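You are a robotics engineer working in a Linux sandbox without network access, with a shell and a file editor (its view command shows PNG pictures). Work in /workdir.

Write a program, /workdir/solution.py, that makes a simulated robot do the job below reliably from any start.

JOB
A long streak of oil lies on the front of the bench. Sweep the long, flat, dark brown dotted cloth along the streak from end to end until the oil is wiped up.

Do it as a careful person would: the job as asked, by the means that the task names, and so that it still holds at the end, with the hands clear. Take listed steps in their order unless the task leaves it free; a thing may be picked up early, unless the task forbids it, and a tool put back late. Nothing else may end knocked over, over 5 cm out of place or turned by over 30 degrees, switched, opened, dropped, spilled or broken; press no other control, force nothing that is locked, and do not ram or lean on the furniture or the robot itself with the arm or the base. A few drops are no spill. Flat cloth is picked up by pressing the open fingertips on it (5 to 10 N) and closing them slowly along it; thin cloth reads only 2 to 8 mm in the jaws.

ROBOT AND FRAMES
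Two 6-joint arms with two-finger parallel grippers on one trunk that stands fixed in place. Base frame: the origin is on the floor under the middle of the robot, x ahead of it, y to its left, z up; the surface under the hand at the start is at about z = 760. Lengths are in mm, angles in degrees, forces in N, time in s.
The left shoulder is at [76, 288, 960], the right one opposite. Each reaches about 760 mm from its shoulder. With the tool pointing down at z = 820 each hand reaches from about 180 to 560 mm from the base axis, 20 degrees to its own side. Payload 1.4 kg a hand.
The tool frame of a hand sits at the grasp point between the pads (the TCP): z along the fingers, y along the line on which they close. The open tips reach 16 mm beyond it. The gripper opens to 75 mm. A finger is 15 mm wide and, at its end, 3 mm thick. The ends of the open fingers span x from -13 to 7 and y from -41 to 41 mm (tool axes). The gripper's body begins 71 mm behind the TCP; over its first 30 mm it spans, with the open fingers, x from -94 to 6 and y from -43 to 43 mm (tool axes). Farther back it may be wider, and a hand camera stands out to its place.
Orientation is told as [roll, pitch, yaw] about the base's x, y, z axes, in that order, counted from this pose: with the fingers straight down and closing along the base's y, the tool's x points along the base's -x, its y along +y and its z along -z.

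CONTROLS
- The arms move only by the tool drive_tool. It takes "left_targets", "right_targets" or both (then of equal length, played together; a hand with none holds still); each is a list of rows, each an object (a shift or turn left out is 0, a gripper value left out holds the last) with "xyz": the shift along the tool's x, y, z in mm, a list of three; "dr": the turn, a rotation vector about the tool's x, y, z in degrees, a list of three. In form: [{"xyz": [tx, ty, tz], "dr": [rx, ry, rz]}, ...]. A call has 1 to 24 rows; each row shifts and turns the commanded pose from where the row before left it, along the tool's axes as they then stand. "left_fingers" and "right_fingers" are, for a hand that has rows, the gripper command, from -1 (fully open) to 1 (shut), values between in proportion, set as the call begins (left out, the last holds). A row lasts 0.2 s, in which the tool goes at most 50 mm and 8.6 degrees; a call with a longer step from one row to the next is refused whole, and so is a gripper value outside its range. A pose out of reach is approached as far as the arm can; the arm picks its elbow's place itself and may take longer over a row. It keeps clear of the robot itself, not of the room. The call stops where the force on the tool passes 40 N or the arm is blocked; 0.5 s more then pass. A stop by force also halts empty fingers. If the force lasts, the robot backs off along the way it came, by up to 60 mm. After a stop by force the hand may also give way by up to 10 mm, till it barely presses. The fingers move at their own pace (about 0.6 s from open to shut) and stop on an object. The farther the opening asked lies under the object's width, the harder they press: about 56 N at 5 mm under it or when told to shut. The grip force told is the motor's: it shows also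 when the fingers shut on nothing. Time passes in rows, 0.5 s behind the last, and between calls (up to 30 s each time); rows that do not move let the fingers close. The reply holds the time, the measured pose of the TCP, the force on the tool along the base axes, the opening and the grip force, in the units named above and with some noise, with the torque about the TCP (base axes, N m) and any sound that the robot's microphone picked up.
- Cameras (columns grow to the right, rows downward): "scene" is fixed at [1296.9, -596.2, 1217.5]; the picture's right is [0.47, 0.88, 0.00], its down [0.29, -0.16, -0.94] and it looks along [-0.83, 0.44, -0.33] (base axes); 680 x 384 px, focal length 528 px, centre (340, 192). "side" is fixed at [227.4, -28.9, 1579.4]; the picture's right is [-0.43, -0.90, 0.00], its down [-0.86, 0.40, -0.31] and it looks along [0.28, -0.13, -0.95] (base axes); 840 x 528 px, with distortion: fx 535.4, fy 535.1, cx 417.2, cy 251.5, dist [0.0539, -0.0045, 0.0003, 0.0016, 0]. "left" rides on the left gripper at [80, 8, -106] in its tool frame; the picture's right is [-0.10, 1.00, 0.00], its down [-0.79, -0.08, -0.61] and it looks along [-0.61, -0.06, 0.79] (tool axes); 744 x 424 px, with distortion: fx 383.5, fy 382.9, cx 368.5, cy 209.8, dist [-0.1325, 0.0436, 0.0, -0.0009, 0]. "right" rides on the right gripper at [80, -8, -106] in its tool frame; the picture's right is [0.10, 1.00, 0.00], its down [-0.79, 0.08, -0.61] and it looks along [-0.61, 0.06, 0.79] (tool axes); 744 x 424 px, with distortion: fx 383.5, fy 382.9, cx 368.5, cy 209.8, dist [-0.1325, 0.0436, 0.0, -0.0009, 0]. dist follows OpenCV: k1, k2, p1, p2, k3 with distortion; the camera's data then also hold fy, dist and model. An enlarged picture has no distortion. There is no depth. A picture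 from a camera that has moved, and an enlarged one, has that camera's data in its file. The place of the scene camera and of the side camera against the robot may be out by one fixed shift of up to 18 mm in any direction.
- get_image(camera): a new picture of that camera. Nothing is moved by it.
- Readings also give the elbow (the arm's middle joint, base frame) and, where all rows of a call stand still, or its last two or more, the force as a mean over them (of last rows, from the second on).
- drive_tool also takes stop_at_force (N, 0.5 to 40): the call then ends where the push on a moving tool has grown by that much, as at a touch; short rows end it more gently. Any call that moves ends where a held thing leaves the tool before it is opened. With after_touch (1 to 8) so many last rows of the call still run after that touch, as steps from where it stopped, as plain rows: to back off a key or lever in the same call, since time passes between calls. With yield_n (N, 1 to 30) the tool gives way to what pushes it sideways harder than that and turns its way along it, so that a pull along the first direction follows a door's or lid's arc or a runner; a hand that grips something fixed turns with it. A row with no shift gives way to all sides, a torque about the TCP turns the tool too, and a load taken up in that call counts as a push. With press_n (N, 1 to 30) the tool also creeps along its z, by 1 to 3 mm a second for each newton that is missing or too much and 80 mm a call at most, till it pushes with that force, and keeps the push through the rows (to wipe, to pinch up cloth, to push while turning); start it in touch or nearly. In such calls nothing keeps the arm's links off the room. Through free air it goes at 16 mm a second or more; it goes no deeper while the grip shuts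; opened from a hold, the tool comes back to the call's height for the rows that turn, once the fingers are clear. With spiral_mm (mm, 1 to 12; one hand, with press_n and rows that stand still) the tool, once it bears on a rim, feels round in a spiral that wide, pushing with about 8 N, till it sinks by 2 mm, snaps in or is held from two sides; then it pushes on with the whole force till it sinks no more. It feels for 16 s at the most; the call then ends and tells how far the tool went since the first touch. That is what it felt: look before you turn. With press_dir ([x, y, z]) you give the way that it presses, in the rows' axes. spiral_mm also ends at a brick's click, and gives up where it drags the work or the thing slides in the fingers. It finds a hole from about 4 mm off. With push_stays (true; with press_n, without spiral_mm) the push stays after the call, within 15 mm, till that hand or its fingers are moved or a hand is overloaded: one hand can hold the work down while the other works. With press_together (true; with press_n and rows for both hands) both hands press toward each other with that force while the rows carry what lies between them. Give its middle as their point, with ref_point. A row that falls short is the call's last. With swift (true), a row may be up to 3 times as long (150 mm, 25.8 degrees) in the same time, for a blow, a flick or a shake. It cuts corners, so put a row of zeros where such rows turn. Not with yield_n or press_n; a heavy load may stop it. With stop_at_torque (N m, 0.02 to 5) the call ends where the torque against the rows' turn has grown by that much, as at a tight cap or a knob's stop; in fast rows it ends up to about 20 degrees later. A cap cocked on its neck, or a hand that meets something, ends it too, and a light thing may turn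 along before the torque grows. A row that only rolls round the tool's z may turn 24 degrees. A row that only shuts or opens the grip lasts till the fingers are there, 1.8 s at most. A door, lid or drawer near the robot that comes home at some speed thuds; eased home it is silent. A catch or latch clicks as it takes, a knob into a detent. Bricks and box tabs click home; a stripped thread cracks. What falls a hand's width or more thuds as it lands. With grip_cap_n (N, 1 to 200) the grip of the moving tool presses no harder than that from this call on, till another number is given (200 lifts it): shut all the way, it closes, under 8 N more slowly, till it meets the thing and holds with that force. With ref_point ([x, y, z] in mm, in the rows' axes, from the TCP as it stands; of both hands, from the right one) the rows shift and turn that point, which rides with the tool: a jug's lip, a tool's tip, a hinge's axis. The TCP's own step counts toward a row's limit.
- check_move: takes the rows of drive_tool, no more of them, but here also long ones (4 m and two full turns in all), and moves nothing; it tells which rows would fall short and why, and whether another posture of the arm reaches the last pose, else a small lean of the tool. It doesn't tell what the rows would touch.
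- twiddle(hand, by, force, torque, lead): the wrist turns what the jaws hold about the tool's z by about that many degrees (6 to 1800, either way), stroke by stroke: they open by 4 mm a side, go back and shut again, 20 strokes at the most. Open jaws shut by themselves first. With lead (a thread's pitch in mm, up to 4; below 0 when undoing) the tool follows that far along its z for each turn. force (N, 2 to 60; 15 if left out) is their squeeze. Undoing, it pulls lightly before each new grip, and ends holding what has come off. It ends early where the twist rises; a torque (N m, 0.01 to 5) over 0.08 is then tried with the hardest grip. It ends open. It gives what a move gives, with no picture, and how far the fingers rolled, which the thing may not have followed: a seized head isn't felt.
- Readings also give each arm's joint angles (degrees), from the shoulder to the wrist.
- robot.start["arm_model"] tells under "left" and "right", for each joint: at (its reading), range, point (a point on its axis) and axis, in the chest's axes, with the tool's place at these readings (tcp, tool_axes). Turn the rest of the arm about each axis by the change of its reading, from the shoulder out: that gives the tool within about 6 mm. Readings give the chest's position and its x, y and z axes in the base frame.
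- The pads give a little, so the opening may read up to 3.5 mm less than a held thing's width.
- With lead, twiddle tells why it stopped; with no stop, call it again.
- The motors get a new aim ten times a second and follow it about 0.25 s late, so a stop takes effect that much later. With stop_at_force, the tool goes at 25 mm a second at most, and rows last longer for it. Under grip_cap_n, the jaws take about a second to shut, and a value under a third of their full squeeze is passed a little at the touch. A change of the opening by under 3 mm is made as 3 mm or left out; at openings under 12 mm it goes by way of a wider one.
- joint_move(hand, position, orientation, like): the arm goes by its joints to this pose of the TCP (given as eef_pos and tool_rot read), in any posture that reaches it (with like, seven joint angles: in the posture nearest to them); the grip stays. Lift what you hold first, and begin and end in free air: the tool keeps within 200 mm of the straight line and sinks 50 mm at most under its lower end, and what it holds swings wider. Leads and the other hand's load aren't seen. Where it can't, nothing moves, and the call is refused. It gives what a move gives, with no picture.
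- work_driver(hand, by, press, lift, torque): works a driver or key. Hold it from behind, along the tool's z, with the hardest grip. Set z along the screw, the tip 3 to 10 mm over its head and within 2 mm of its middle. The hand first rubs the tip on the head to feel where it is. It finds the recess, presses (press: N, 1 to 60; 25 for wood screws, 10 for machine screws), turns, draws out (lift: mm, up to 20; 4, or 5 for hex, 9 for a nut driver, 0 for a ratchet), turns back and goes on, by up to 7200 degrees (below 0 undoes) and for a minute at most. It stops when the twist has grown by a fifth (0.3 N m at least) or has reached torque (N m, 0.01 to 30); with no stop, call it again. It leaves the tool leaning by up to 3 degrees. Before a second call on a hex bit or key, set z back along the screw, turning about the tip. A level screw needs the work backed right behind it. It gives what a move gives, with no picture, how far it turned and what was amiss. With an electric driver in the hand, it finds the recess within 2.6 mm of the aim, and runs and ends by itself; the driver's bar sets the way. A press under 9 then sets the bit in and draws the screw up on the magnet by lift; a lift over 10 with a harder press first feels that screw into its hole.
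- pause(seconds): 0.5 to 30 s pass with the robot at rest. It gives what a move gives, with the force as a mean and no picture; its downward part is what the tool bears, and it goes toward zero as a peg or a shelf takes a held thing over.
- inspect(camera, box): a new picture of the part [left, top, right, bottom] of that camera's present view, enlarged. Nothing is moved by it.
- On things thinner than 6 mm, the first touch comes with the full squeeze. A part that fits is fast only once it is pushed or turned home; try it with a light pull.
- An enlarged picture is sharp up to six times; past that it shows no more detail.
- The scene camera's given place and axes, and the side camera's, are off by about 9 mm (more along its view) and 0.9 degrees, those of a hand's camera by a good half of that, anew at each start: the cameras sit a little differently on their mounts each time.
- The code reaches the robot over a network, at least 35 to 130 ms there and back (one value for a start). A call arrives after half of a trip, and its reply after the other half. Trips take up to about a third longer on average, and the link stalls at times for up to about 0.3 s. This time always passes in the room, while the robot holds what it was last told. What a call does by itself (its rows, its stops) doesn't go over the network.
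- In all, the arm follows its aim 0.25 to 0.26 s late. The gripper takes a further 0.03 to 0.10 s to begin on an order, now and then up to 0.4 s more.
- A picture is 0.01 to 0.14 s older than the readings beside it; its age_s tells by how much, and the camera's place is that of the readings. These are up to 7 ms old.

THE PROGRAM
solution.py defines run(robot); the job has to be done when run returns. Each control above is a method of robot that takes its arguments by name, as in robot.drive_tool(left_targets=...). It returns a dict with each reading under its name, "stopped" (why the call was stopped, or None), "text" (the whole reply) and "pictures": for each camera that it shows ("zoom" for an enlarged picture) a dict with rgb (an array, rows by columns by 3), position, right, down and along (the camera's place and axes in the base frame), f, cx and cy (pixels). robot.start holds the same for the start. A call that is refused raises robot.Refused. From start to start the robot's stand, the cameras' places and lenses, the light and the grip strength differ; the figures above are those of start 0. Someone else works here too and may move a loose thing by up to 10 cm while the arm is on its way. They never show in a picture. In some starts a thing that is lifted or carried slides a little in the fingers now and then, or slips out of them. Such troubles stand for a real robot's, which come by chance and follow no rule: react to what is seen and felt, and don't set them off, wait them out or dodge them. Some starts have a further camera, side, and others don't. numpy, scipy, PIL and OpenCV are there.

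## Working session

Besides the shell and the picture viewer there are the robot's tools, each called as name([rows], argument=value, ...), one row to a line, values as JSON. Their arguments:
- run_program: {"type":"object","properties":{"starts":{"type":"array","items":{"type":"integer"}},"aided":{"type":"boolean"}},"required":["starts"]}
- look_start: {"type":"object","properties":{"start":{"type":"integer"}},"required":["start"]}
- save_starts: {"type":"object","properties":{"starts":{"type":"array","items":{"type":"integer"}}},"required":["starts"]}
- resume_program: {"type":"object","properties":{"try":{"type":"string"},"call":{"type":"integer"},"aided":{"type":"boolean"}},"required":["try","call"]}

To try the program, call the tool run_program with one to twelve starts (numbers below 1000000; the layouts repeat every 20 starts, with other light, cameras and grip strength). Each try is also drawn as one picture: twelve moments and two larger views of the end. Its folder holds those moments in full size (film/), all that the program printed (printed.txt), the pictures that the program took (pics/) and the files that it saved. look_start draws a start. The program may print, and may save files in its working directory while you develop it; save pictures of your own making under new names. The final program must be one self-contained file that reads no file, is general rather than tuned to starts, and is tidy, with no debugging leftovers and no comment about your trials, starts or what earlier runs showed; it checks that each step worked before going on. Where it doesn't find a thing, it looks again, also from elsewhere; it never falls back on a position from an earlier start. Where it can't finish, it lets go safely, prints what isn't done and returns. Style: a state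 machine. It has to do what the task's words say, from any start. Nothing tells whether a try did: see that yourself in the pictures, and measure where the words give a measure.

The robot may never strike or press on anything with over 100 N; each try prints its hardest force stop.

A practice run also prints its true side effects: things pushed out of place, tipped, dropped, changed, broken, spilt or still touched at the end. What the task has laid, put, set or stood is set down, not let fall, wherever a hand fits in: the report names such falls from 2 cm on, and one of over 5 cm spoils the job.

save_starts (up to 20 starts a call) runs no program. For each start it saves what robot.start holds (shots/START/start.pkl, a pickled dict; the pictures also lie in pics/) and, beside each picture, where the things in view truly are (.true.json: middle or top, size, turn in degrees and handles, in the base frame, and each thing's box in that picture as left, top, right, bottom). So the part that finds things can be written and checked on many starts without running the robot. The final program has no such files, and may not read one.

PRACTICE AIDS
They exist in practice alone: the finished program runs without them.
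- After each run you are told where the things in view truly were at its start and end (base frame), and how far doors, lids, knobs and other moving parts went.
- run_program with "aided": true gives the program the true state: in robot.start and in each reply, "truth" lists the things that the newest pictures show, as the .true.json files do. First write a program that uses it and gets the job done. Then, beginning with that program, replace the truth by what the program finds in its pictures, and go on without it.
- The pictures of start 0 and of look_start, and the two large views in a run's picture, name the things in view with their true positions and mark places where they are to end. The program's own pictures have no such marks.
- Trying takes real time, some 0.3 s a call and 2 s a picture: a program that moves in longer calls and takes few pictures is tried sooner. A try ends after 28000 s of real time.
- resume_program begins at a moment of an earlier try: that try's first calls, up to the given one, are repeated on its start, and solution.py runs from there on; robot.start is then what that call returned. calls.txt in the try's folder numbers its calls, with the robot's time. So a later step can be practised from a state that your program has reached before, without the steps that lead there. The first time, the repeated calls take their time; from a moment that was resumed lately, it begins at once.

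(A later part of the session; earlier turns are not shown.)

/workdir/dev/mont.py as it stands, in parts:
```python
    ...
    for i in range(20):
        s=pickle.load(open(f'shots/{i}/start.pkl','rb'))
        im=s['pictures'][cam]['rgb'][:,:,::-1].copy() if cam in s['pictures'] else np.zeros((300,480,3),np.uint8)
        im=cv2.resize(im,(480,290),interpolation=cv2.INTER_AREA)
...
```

View /workdir/dev/m_scene.png

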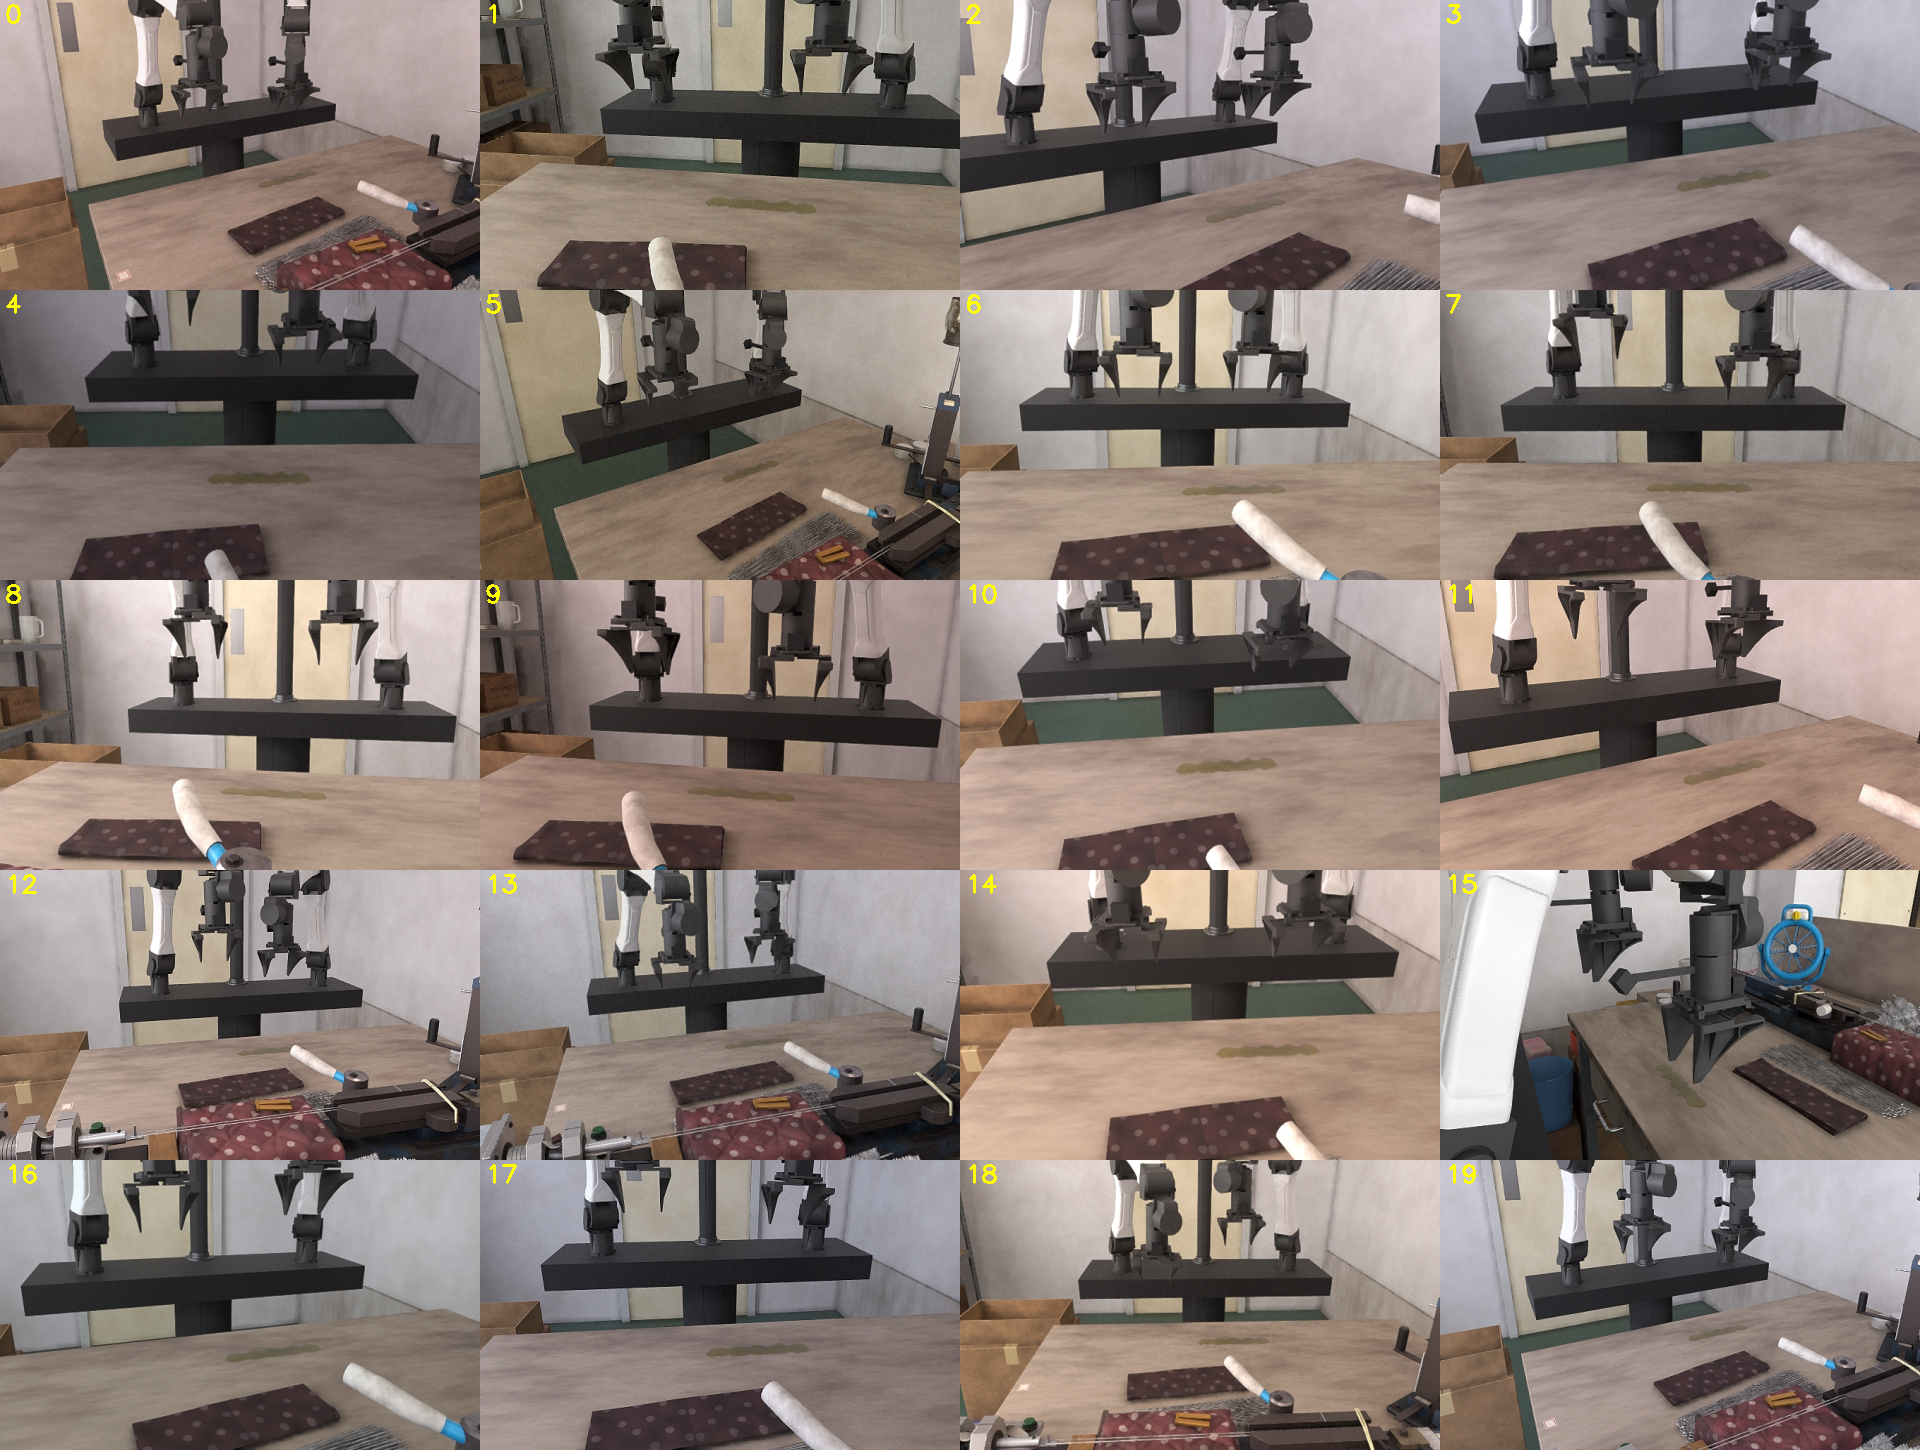

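View /workdir/dev/m_side.png

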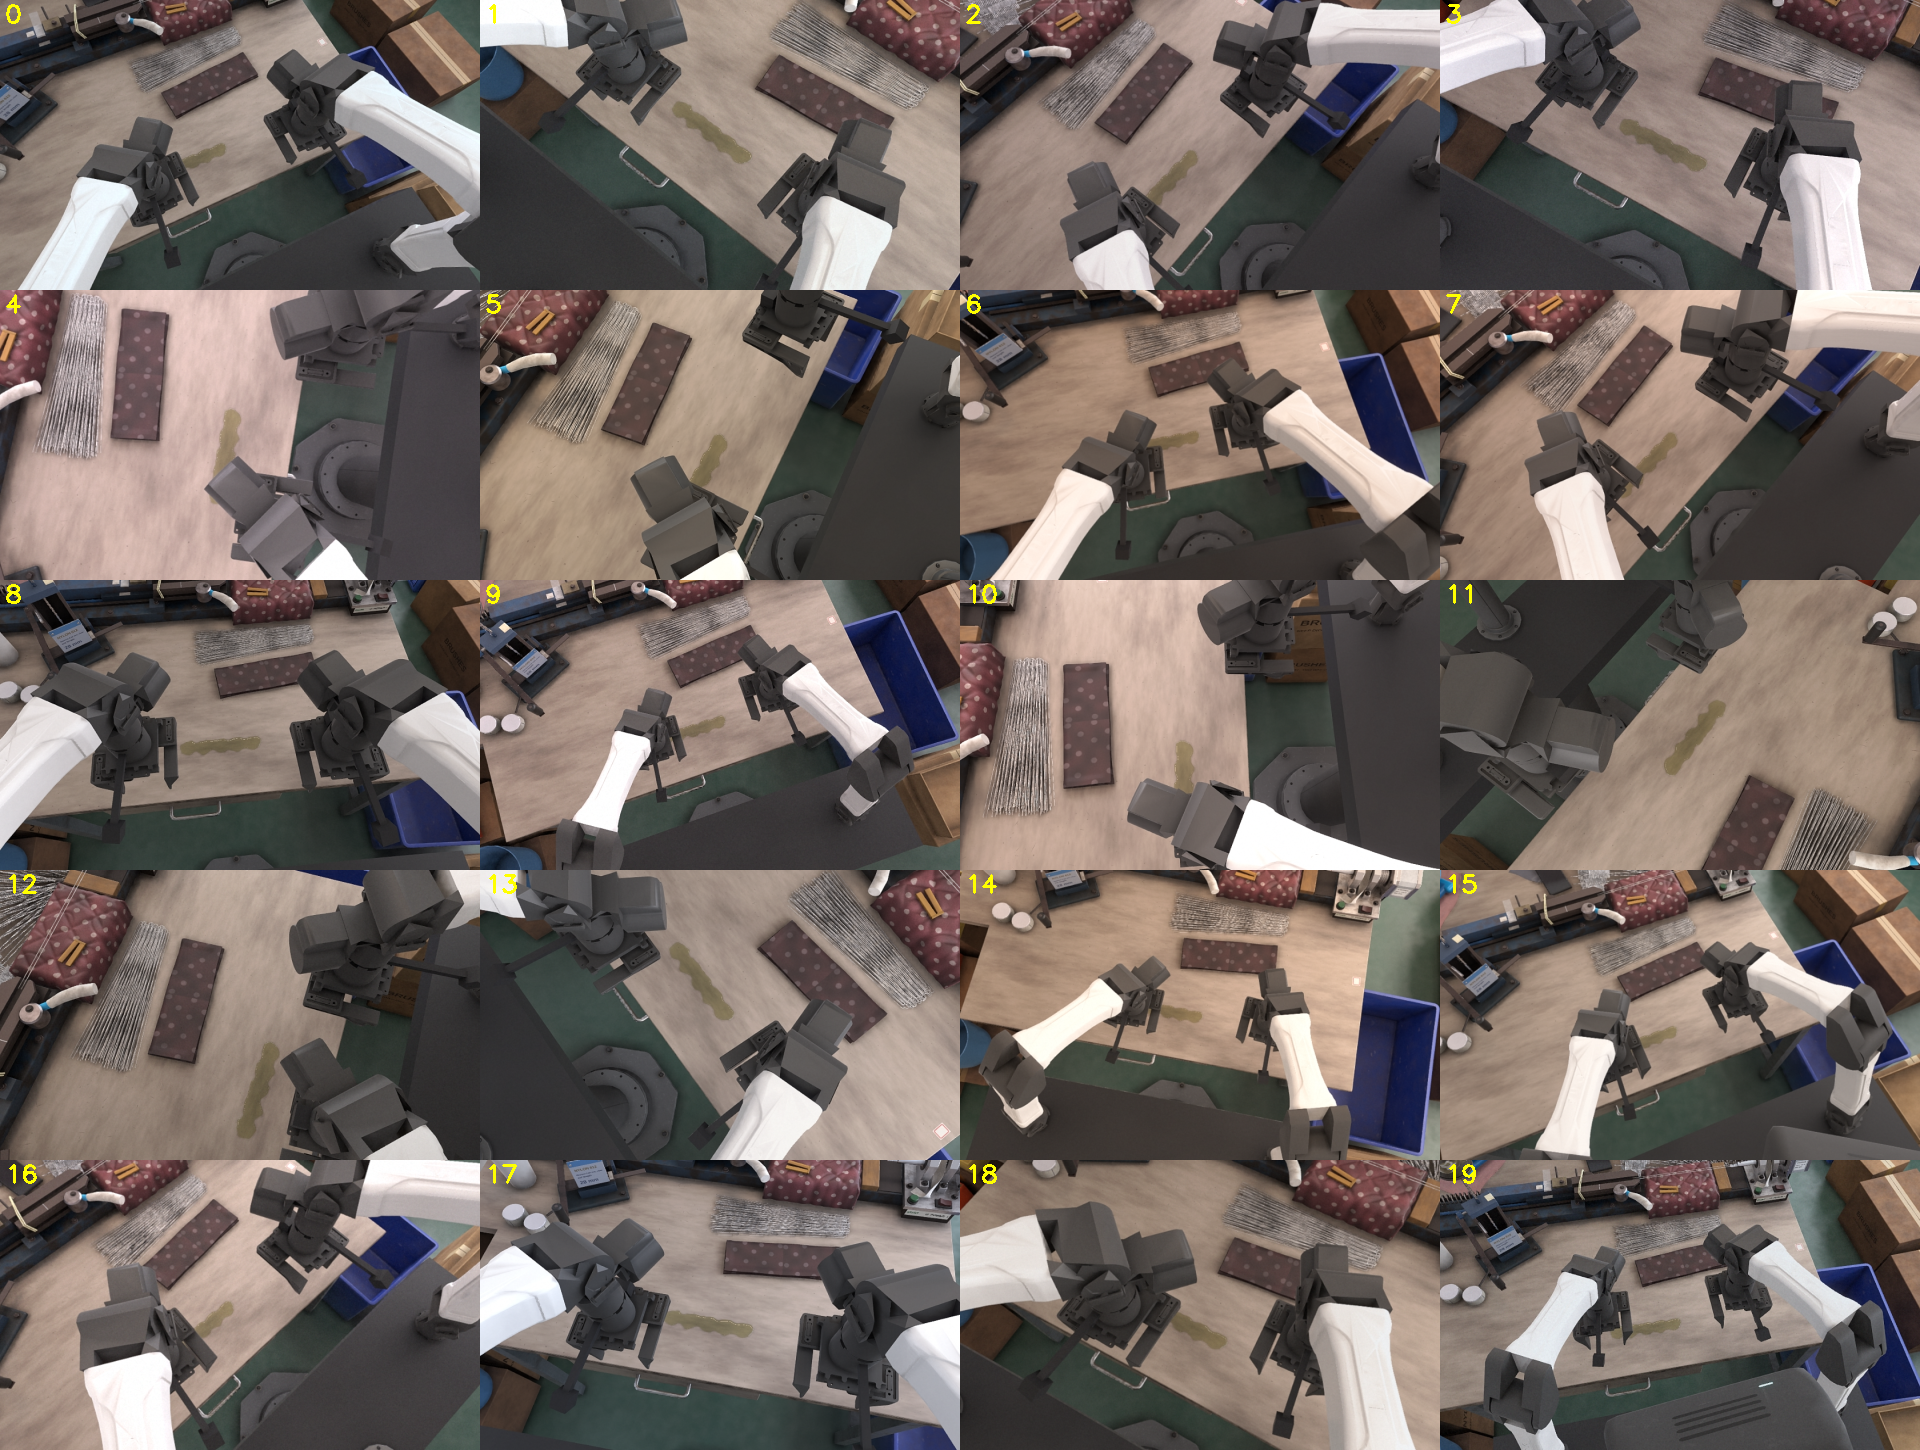

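View /workdir/dev/m_right.png

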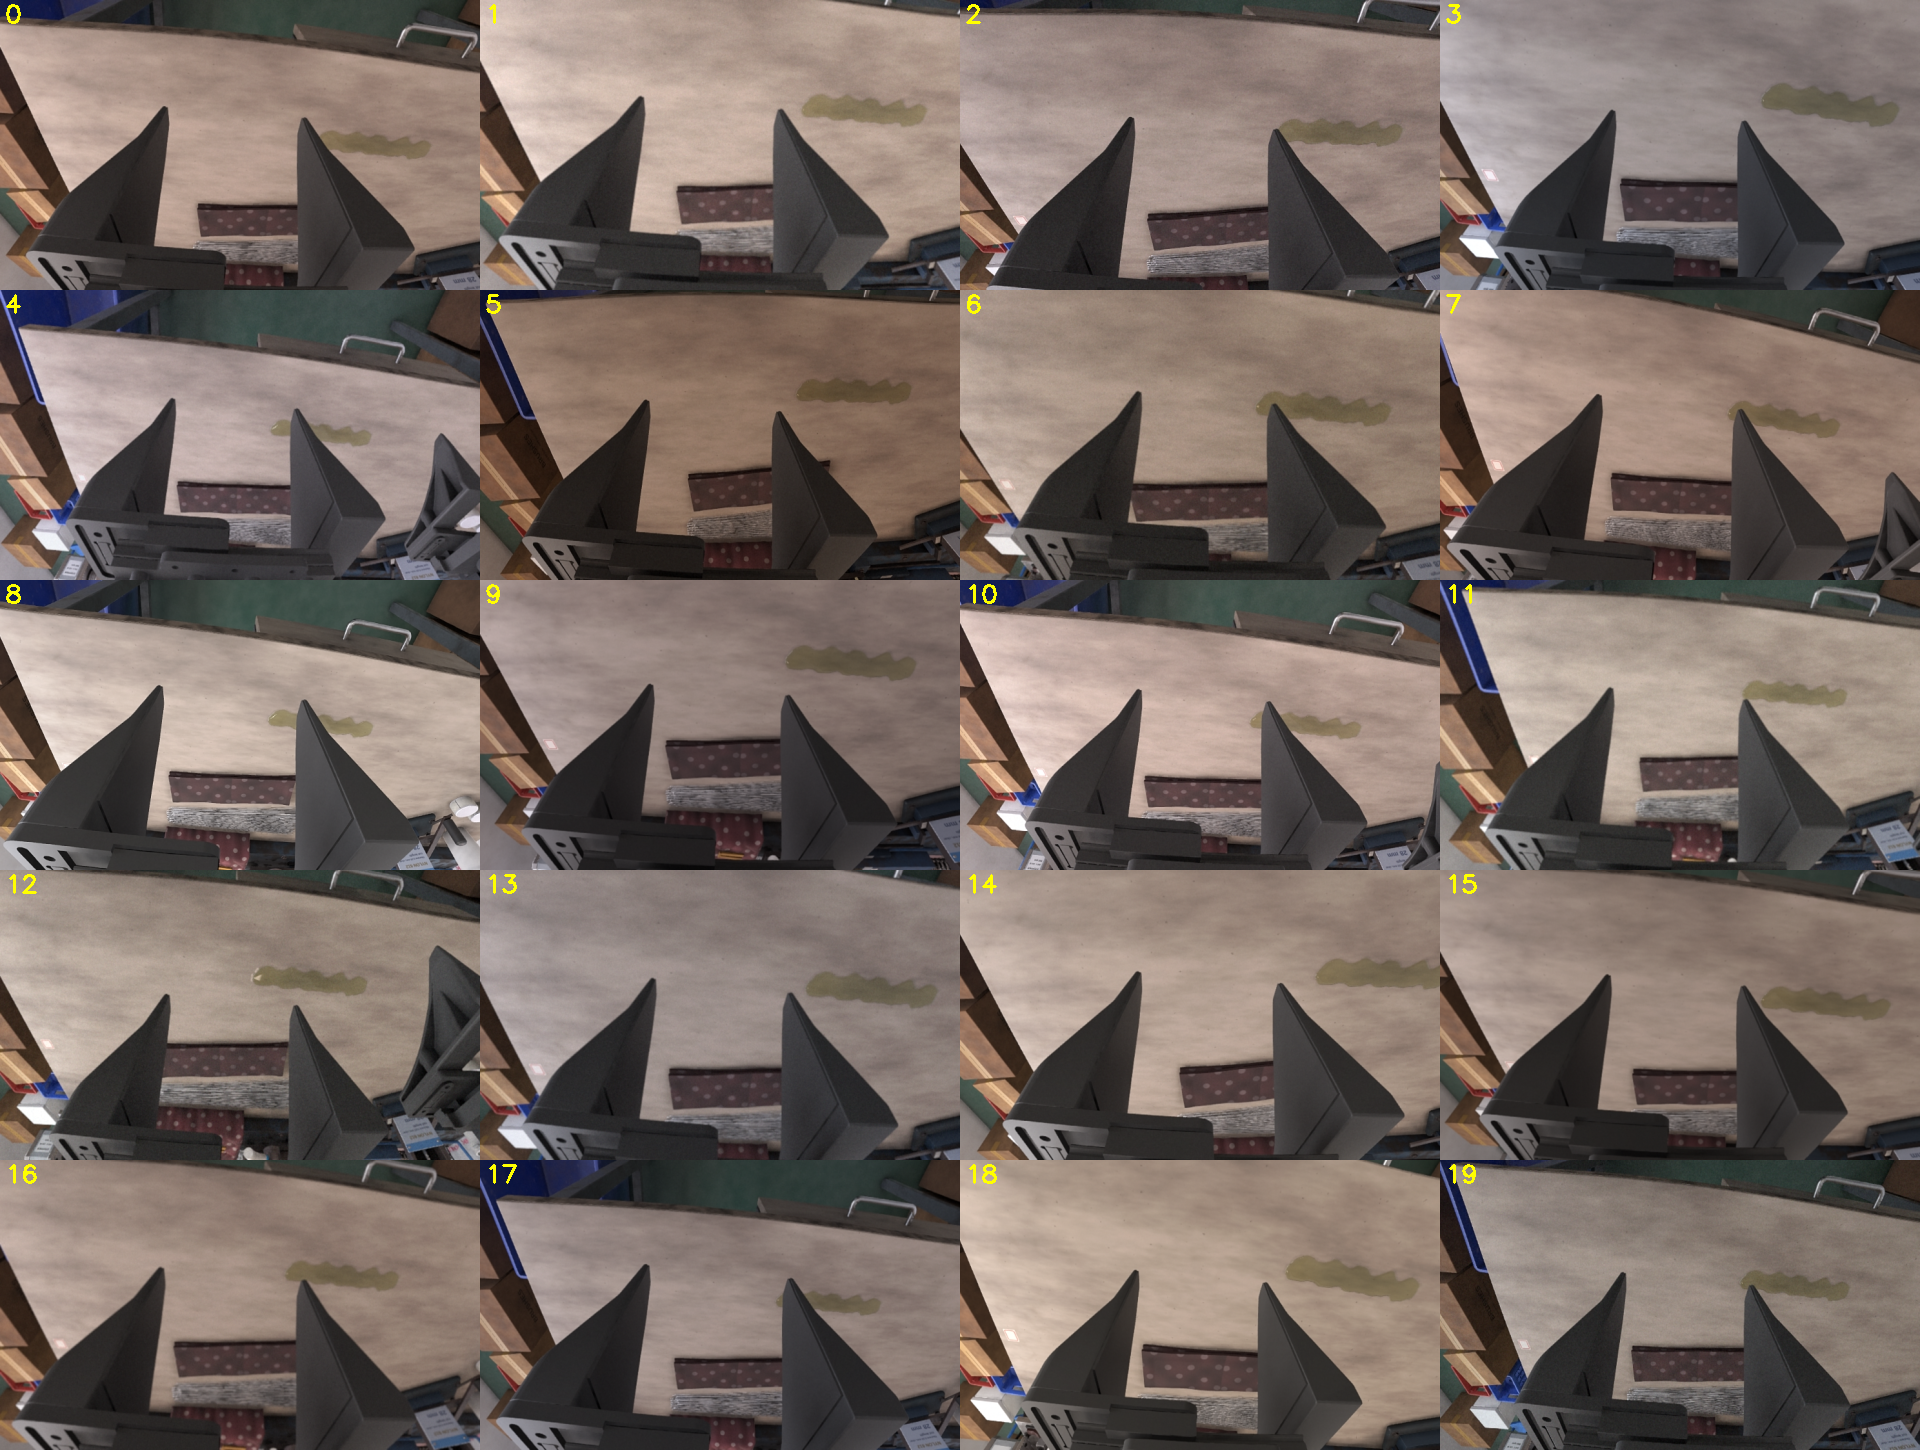

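```bash
cd /workdir; cat > dev/geo.py <<'E'
import numpy as np, cv2
def project(cam,P):
    d=np.asarray(P,float)-np.asarray(cam['position'])
    z=d@np.asarray(cam['along']); x=d@np.asarray(cam['right'])/z; y=d@np.asarray(cam['down'])/z
    if cam.get('dist') is not None:
        k1,k2,p1,p2,k3=cam['dist']; r2=x*x+y*y; g=1+k1*r2+k2*r2**2+k3*r2**3
        x,y=x*g+2*p1*x*y+p2*(r2+2*x*x), y*g+p1*(r2+2*y*y)+2*p2*x*y
    return np.stack([cam['f']*x+cam['cx'],cam.get('fy',cam['f'])*y+cam['cy']],-1),z
def ortho(cam,z=760,x0=250,x1=850,y0=-450,y1=350,res=1.0):
    xs=np.arange(x1,x0,-res); ys=np.arange(y1,y0,-res)
    X,Y=np.meshgrid(xs,ys,indexing='ij')
    uv,d=project(cam,np.stack([X,Y,np.full_like(X,z)],-1))
    uv[d<=0]=-1
    return cv2.remap(cam['rgb'],uv[...,0].astype('f'),uv[...,1].astype('f'),cv2.INTER_LINEAR)
E
cat > dev/o.py <<'E'
import sys; sys.path.insert(0,'dev')
from geo import *; import pickle
rows=[]
for i in [0,1,8]:
    s=pickle.load(open(f'shots/{i}/start.pkl','rb'))
    r=[]
    for c in ['scene','side','left','right']:
        o=ortho(s['pictures'][c],res=1.6)[:,:,::-1].copy()
        for x in range(300,850,100): cv2.line(o,(0,int((850-x)/1.6)),(8,int((850-x)/1.6)),(0,255,255)); cv2.putText(o,str(x),(10,int((850-x)/1.6)),0,0.4,(0,255,255))
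        for y in range(-400,350,100): cv2.line(o,(int((350-y)/1.6),0),(int((350-y)/1.6),8),(0,255,255)); cv2.putText(o,str(y),(int((350-y)/1.6),20),0,0.4,(0,255,255))
        r.append(o)
    rows.append(np.hstack(r))
cv2.imwrite('dev/o.png',np.vstack(rows))
E
python3 dev/o.py
```

```text
(no output)
```

View /workdir/dev/o.png

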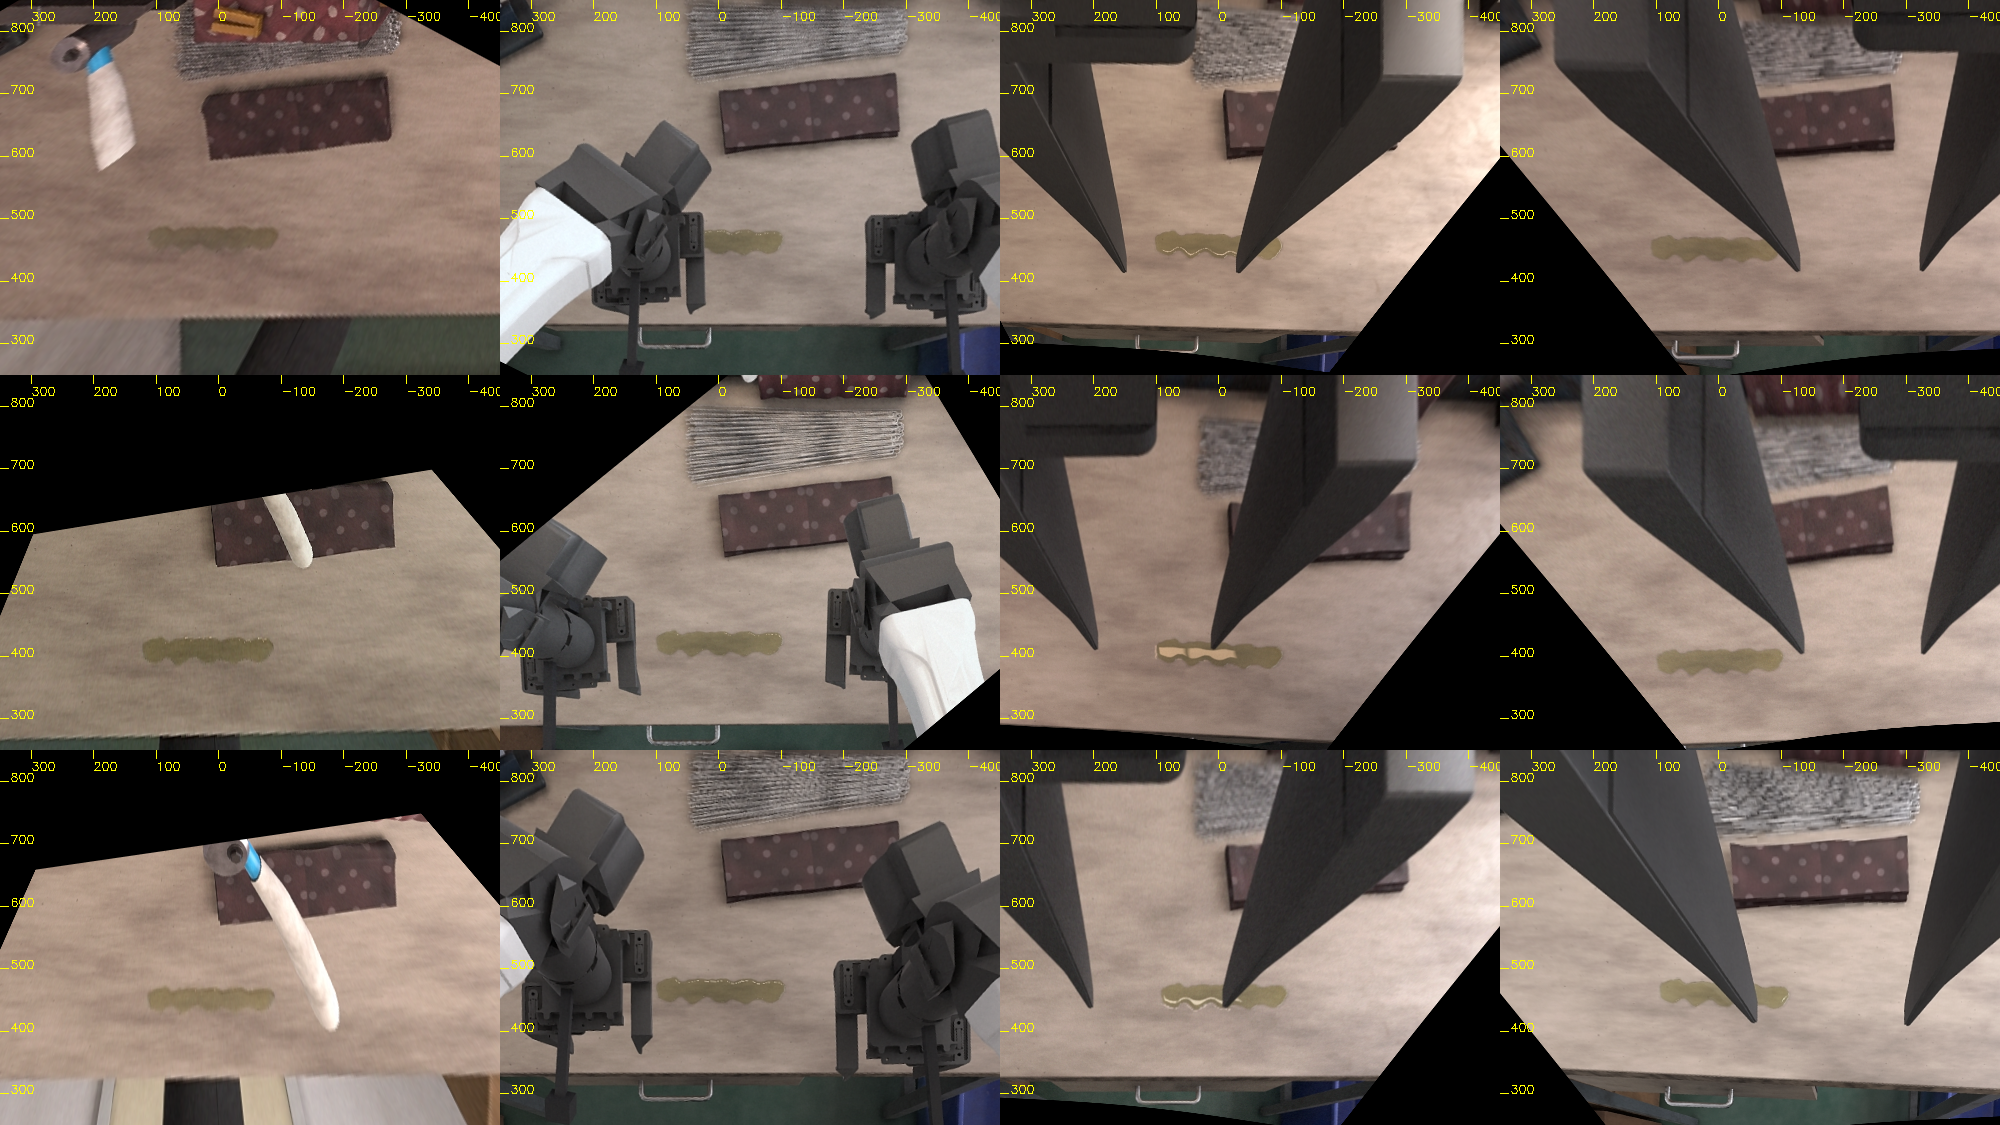

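```bash
cd /workdir; cat > dev/kin.py <<'E'
import numpy as np, pickle
from scipy.spatial.transform import Rotation as Ro
from scipy.optimize import least_squares
R0=np.diag([-1.,1,-1])
def fk(m,q):
    R=np.eye(3); t=np.zeros(3); pts=[]
    for i in range(7):
        a=np.array(m['axis'][i]); p=np.array(m['point'][i])
        pts.append(R@p+t+[0,0,960])
        if np.linalg.norm(a)<.5: continue
        r=Ro.from_rotvec(a/np.linalg.norm(a)*np.radians(q[i]-m['at'][i])).as_matrix()
        t=t+R@(p-r@p); R=R@r
    return R@np.array(m['tcp'])+t+[0,0,960], R@np.array(m['tool_axes']).T, pts
def rot(rpy): return Ro.from_euler('xyz',rpy,degrees=True).as_matrix()@R0
def ik(m,P,R):
    idx=[0,1,3,4,5,6]; lo=np.array(m['range'])[idx,0]; hi=np.array(m['range'])[idx,1]
    def f(x):
        q=np.zeros(7); q[idx]=x; p,r,_=fk(m,q)
        return np.r_[p-P,200*Ro.from_matrix(r@R.T).as_rotvec()]
    s=least_squares(f,np.array(m['at'])[idx],bounds=(lo,hi))
    return s.x,np.linalg.norm(s.fun)
if __name__=='__main__':
    s=pickle.load(open('shots/0/start.pkl','rb')); m=s['arm_model']['right']
    np.set_printoptions(precision=0,suppress=True)
    print(rot([0,-30,0]))
    for P in [(660,-142,780),(630,-142,780),(660,-92,780),(640,-20,780),(690,-250,780),(710,-142,780),(460,-150,780),(460,0,780),(460,150,780),(460,200,780),(410,200,780)]:
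        for p in [0,-10,-20,-30,-40,-50]:
            x,e=ik(m,np.array(P),rot([0,p,0]))
            print(P,p,x,round(e))
E
python3 dev/kin.py
```

```text
[[-1.  0.  0.]
 [ 0.  1.  0.]
 [-0.  0. -1.]]
(660, -142, 780) 0 [14. 84. 14. 64. 90. 15.] 83
(660, -142, 780) -10 [14. 84. 14. 60. 92. 14.] 57
(660, -142, 780) -20 [15. 84. 14. 56. 95. 14.] 31
(660, -142, 780) -30 [16. 85. 14. 52. 98. 14.] 5
(660, -142, 780) -40 [ 17.  66.  54.  21. 101.  13.] 0
(660, -142, 780) -50 [ 18.  60.  73.  -1. 103.  11.] 0
(630, -142, 780) 0 [14. 83. 14. 69. 90. 15.] 64
(630, -142, 780) -10 [15. 83. 14. 65. 93. 15.] 38
(630, -142, 780) -20 [16. 84. 14. 61. 95. 15.] 12
(630, -142, 780) -30 [17. 68. 47. 36. 98. 15.] 0
(630, -142, 780) -40 [ 18.  59.  70.  13. 101.  14.] 0
(630, -142, 780) -50 [ 19.  54.  84.  -7. 104.  12.] 0
(660, -92, 780) 0 [18. 84. 14. 62. 90. 19.] 91
(660, -92, 780) -10 [19. 84. 14. 58. 93. 18.] 66
(660, -92, 780) -20 [20. 84. 14. 54. 96. 18.] 40
(660, -92, 780) -30 [ 21.  85.  14.  50. 100.  18.] 15
(660, -92, 780) -40 [ 22.  73.  41.  28. 104.  17.] 0
(660, -92, 780) -50 [ 23.  64.  64.   4. 107.  15.] 0
(640, -20, 780) 0 [24. 84. 14. 61. 90. 26.] 96
(640, -20, 780) -10 [25. 84. 14. 57. 94. 25.] 71
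(640, -20, 780) -20 [26. 85. 14. 53. 99. 24.] 47
(640, -20, 780) -30 [ 28.  85.  14.  49. 103.  24.] 23
(640, -20, 780) -40 [ 29.  86.  14.  44. 108.  23.] 0
(640, -20, 780) -50 [ 30.  69.  55.  11. 113.  21.] 0
(690, -250, 780) 0 [ 4. 84. 14. 62. 90.  4.] 91
(690, -250, 780) -10 [ 4. 84. 14. 58. 91.  4.] 64
(690, -250, 780) -20 [ 5. 84. 14. 54. 92.  4.] 37
(690, -250, 780) -30 [ 5. 85. 14. 49. 92.  4.] 11
(690, -250, 780) -40 [ 5. 69. 49. 22. 93.  4.] 0
(690, -250, 780) -50 [ 5. 62. 69. -1. 94.  3.] 0
(710, -142, 780) 0 [13. 85. 14. 57. 90. 14.] 113
(710, -142, 780) -10 [13. 85. 14. 53. 92. 13.] 87
(710, -142, 780) -20 [14. 85. 14. 48. 95. 13.] 62
(710, -142, 780) -30 [15. 86. 14. 43. 97. 12.] 36
(710, -142, 780) -40 [ 15.  87.  14.  38. 100.  12.] 11
(710, -142, 780) -50 [ 16.  74.  45.  13. 102.  10.] 0
(460, -150, 780) 0 [19. 54. 71. 54. 90. 19.] 0
(460, -150, 780) -10 [20. 45. 87. 38. 93. 20.] 0
(460, -150, 780) -20 [ 21.  38. 101.  22.  97.  20.] 0
(460, -150, 780) -30 [ 23.  33. 113.   6. 101.  20.] 0
(460, -150, 780) -40 [ 25.  30. 124. -11. 106.  19.] 0
(460, -150, 780) -50 [ 26.  30. 133. -30. 110.  18.] 0
(460, 0, 780) 0 [34. 83. 14. 83. 90. 34.] 2
(460, 0, 780) -10 [36. 63. 54. 55. 96. 35.] 0
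(460, 0, 780) -20 [ 38.  54.  72.  38. 102.  36.] 0
(460, 0, 780) -30 [ 40.  48.  86.  23. 109.  36.] 0
(460, 0, 780) -40 [ 43.  44.  97.   8. 116.  35.] 0
(460, 0, 780) -50 [ 45.  42. 106.  -9. 123.  33.] 0
(460, 150, 780) 0 [45. 84. 14. 69. 90. 47.] 63
(460, 150, 780) -10 [47. 84. 14. 66. 97. 47.] 45
(460, 150, 780) -20 [ 49.  84.  14.  63. 105.  47.] 27
(460, 150, 780) -30 [ 52.  84.  14.  60. 113.  47.] 9
(460, 150, 780) -40 [ 54.  74.  38.  43. 121.  47.] 0
(460, 150, 780) -50 [ 56.  67.  56.  24. 130.  44.] 0
(460, 200, 780) 0 [48. 84. 14. 63. 90. 51.] 86
(460, 200, 780) -10 [50. 84. 14. 60. 98. 50.] 69
(460, 200, 780) -20 [ 52.  84.  14.  58. 105.  49.] 52
(460, 200, 780) -30 [ 54.  85.  14.  54. 113.  48.] 35
(460, 200, 780) -40 [ 57.  86.  14.  50. 122.  47.] 20
(460, 200, 780) -50 [ 59.  88.  14.  45. 131.  46.] 6
(410, 200, 780) 0 [52. 84. 14. 68. 90. 54.] 66
(410, 200, 780) -10 [54. 84. 14. 66. 98. 53.] 50
(410, 200, 780) -20 [ 56.  84.  14.  63. 106.  53.] 34
(410, 200, 780) -30 [ 59.  84.  14.  60. 115.  53.] 19
(410, 200, 780) -40 [ 61.  85.  14.  57. 124.  53.] 6
(410, 200, 780) -50 [ 63.  75.  38.  39. 133.  52.] 0
```

```bash
cd /workdir; cat > dev/lib.py <<'E'
import numpy as np, cv2, pickle
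from scipy.spatial.transform import Rotation as Ro
np.set_printoptions(precision=1,suppress=True,linewidth=200)
R0=np.diag([-1.,1,-1])
def rot(rpy): return Ro.from_euler('xyz',rpy,degrees=True).as_matrix()@R0
def rpy_of(R): return Ro.from_matrix(R@R0).as_euler('xyz',degrees=True)
class Arm:
    def __init__(s,robot,hand):
        s.r=robot; s.h=hand; s.last=robot.start; s.n=0
        s.P,s.R=s.pose()
    def pose(s): return np.array(s.last[s.h+'_eef_pos']),rot(s.last[s.h+'_tool_rot'])
    def log(s,tag):
        L=s.last;h=s.h
        print(f"{tag:14s} t={L['t']} cmd={s.P}{rpy_of(s.R)} pos={L[h+'_eef_pos']} rot={L[h+'_tool_rot']} F={L[h+'_ft_force']} w={L[h+'_grip_width']} gf={L[h+'_finger_force']} q={L[h+'_joint angles']} stop={L['stopped']}")
        for th in L.get('truth',[]) or []:
            if 'cloth' in th['name']: print('      truth',th['centre'],th.get('corners'),th.get('top_z'),th.get('lies_open'))
    def rows(s,P,R,step=40,ang=7,n=None):
        d=P-s.P; rv=Ro.from_matrix(s.R.T@R).as_rotvec()
        n=n or max(1,int(np.ceil(max(np.linalg.norm(d)/step,np.degrees(np.linalg.norm(rv))/ang))))
        out=[];Rc=s.R
        for i in range(n):
            out.append({'xyz':(Rc.T@d/n).tolist(),'dr':(np.degrees(rv)/n).tolist()})
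            Rc=Rc@Ro.from_rotvec(rv/n).as_matrix()
        return out
    def drive(s,rows,fingers=None,tag='',**kw):
        a={s.h+'_targets':rows}
        if fingers is not None: a[s.h+'_fingers']=fingers
        s.last=s.r.drive_tool(**a,**kw); return s.last
    def go(s,P,R=None,step=40,ang=7,n=None,still=0,fingers=None,tag='go',**kw):
        P=np.array(P,float); R=s.R if R is None else R
        rows=s.rows(P,R,step,ang,n)+[{'xyz':[0,0,0]}]*still
        for i in range(0,len(rows),24):
            s.drive(rows[i:i+24],fingers,**kw)
            if s.last['stopped']: break
        s.P,s.R=P,R
        s.log(tag)
        return s.last
    def sync(s): s.P,s.R=s.pose()
    def snap(s,cam,name):
        r=s.r.get_image(camera=cam); p=r['pictures'][cam]
        pickle.dump(p,open(f'snap_{name}_{cam}.pkl','wb'))
        return p
E
cat > dev/e1.py <<'E'
def run(robot):
    print(robot.start.keys()); print(robot.start.get('truth'))
    a=Arm(robot,'right'); l=Arm(robot,'left')
    l.go([300,330,960],rot([0,0,0]),tag='left away')
    print(l.last['text']); print(l.last.keys(), l.last['pictures'].keys())
    a.last=l.last
    a.go([470,-142,900],rot([0,-15,0]),tag='look')
    a.snap('right','a')
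    a.go(a.P,still=2,tag='still')
    a.go(a.P,still=2,tag='still')
    a.go([580,-142,860],rot([0,-35,0]),tag='look2')
    a.snap('right','b')
    a.go([640,-142,820],rot([0,-38,0]),tag='above')
    a.go(a.P,still=2,tag='still')
    a.snap('right','c');a.snap('side','c');a.snap('scene','c')
    a.go([640,-142,795],step=8,tag='near',still=3)
    a.snap('right','d')
    d=a.R.T@np.array([0,0,-1.])
    a.go(a.P,n=12,press_n=7,press_dir=d.tolist(),tag='press')
    print(a.last['text'])
    a.snap('right','e');a.snap('scene','e')
    for g in [-0.5,0,0.5,1]:
        a.go(a.P,n=3,fingers=g,press_n=7,press_dir=d.tolist(),tag='close')
    print(a.last['text'])
    a.snap('right','f');a.snap('scene','f');a.snap('side','f')
    a.sync()
    a.go(a.P+[0,0,15],step=5,still=2,tag='lift')
    a.snap('right','g');a.snap('scene','g')
    a.go([460,-142,a.P[2]],step=15,tag='drag')
    a.snap('right','h');a.snap('scene','h');a.snap('side','h')
    a.go(a.P,n=10,press_n=5,press_dir=d.tolist(),tag='press')
    a.go([460,130,a.P[2]],step=15,press_n=5,press_dir=d.tolist(),tag='wipe')
    a.snap('right','i');a.snap('scene','i');a.snap('side','i')
    a.go([460,-250,a.P[2]],step=20,press_n=5,press_dir=d.tolist(),tag='wipe')
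    a.snap('right','j');a.snap('scene','j');a.snap('side','j')
    a.sync()
    a.go(a.P,n=4,fingers=-1,tag='open')
    a.go(a.P+[-30,0,120],step=20,tag='up')
    a.snap('right','k');a.snap('scene','k');a.snap('side','k')
E
cat dev/lib.py dev/e1.py > solution.py
```

```text
(no output)
```

run_program(starts=[0], aided=true)

```text
start 0: the program ran to its end; ended at 48 s after 45 calls; force stops 0; side effects: none; picture: runs/002_start0/film.png
truly, at the start (base frame, mm): dotted arm cloth middle [660.0, -142.0, 766.0], its own corners [[597.0, -9.0, 763.0], [625.0, -281.0, 763.0], [630.0, -282.0, 769.0], [603.0, -11.0, 769.0]], 53% lying open; bench drawer middle [458.0, 80.0, 669.0], slid to 0.0 (shut 0.0, open 250.0)
truly, at the end (base frame, mm): dotted arm cloth middle [522.0, -232.0, 769.0], its own corners [[453.0, -126.0, 763.0], [497.0, -360.0, 763.0], [502.0, -360.0, 769.0], [458.0, -132.0, 769.0]], 46% lying open; hairpin wire middle [739.0, -128.0, 760.0], turned -81.0 degrees; hairpin wire middle [740.0, -121.0, 762.0], turned -83.0 degrees; hairpin wire middle [744.0, -120.0, 763.0], turned -81.0 degrees; hairpin wire middle [752.0, -131.0, 767.0], turned -82.0 degrees; hairpin wire middle [746.0, -116.0, 764.0], turned -84.0 degrees; hairpin wire middle [751.0, -121.0, 765.0], turned -82.0 degrees; hairpin wire middle [754.0, -126.0, 766.0], turned -85.0 degrees; hairpin wire middle [750.0, -117.0, 760.0], turned -82.0 degrees; hairpin wire middle [760.0, -131.0, 764.0], turned -85.0 degrees; hairpin wire middle [753.0, -112.0, 762.0], turned -85.0 degrees; hairpin wire middle [756.0, -118.0, 763.0], turned -82.0 degrees; hairpin wire middle [759.0, -114.0, 769.0], turned -85.0 degrees; hairpin wire middle [764.0, -125.0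, 765.0], turned -83.0 degrees; hairpin wire middle [763.0, -119.0, 767.0], turned -83.0 degrees; hairpin wire middle [767.0, -131.0, 766.0], turned -86.0 degrees
truly, parts that move: bench drawer slides from 0 (shut) to 250 (open) mm: 0 at the start, 0 to 0 on the way, 0 at the end; black feeder lever turns from 0 (shut) to 8 (open) degrees: -0 at the start, -0 to -0 on the way, -0 at the end
 cmd=[ 670.5 -133.4  791.7][  2.2 -45.9  -1.7] pos=[670.2, -133.8, 777.9] rot=[2.0, -45.5, -1.6] F=[-4.0, -0.4, 4.9] w=8.2 gf=53.2 q=[17.3, 65.4, 0.0, 59.5, 10.7, 101.4, 13.4] stop=None
      truth [676.0, -137.0, 769.0] [[705.0, -256.0, 763.0], [695.0, -20.0, 763.0], [607.0, -50.0, 763.0], [615.0, -224.0, 763.0]] 801.0 0.4
drag           t=29.8 cmd=[ 460.  -142.   791.7][  2.2 -45.9  -1.7] pos=[451.7, -144.8, 779.7] rot=[2.0, -41.5, -1.5] F=[4.0, 1.7, -0.2] w=8.2 gf=52.0 q=[25.7, 29.1, 0.0, 127.0, -15.1, 105.8, 20.8] stop=None
      truth [473.0, -148.0, 769.0] [[528.0, -251.0, 763.0], [519.0, -50.0, 764.0], [426.0, -41.0, 763.0], [432.0, -253.0, 763.0]] 804.0 0.38
press          t=32.9 cmd=[ 460.  -142.   791.7][  2.2 -45.9  -1.7] pos=[454.3, -144.0, 777.2] rot=[2.3, -42.6, -1.8] F=[-1.2, -0.6, 9.0] w=8.2 gf=52.5 q=[25.8, 29.9, 0.0, 127.5, -17.4, 106.2, 20.8] stop=None
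      truth [474.0, -148.0, 769.0] [[526.0, -252.0, 763.0], [519.0, -48.0, 764.0], [426.0, -41.0, 763.0], [431.0, -252.0, 763.0]] 802.0 0.38
wipe           t=37.4 cmd=[460.  130.  791.7][  2.2 -45.9  -1.7] pos=[457.8, 118.3, 779.3] rot=[0.7, -43.5, -2.4] F=[-3.8, -10.1, 8.7] w=8.2 gf=52.5 q=[53.1, 62.0, 0.0, 62.5, 26.7, 124.1, 46.2] stop=None
      truth [470.0, 105.0, 770.0] [[504.0, -5.0, 763.0], [484.0, 196.0, 763.0], [406.0, 152.0, 763.0], [412.0, 20.0, 763.0]] 801.0 0.33
wipe           t=42.3 cmd=[ 460.  -250.   791.7][  2.2 -45.9  -1.7] pos=[499.0, -222.6, 772.0] rot=[11.0, -53.6, -5.2] F=[1.1, 6.8, 7.5] w=8.0 gf=52.0 q=[9.5, 34.8, 0.0, 134.3, -43.4, 90.9, 8.6] stop=None
      truth [519.0, -217.0, 769.0] [[578.0, -319.0, 763.0], [542.0, -105.0, 766.0], [453.0, -125.0, 763.0], [483.0, -320.0, 763.0]] 796.0 0.38
open           t=45.5 cmd=[ 499.  -222.6  772. ][ 11.  -53.6  -5.2] pos=[507.1, -222.5, 781.1] rot=[9.7, -56.7, -2.6] F=[0.4, 0.5, -0.5] w=74.5 gf=0.1 q=[9.3, 34.6, 0.0, 134.4, -46.3, 90.3, 6.5] stop=stopped in row 4 (right hand): the arm was blocked; the commanded pose is now the measured one
      truth [523.0, -232.0, 769.0] [[591.0, -348.0, 763.0], [541.0, -104.0, 764.0], [453.0, -126.0, 763.0], [497.0, -359.0, 763.0]] 791.0 0.46
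up             t=47.6 cmd=[ 469.  -222.6  892. ][ 11.  -53.6  -5.2] pos=[464.9, -225.9, 886.2] rot=[7.3, -53.6, -1.3] F=[0.0, -1.7, -2.8] w=74.5 gf=0.0 q=[10.5, 6.0, 0.0, 136.9, -16.8, 92.2, 7.0] stop=None
      truth [522.0, -232.0, 769.0] [[592.0, -348.0, 763.0], [541.0, -104.0, 764.0], [453.0, -126.0, 763.0], [497.0, -360.0, 763.0]] 793.0 0.46
```

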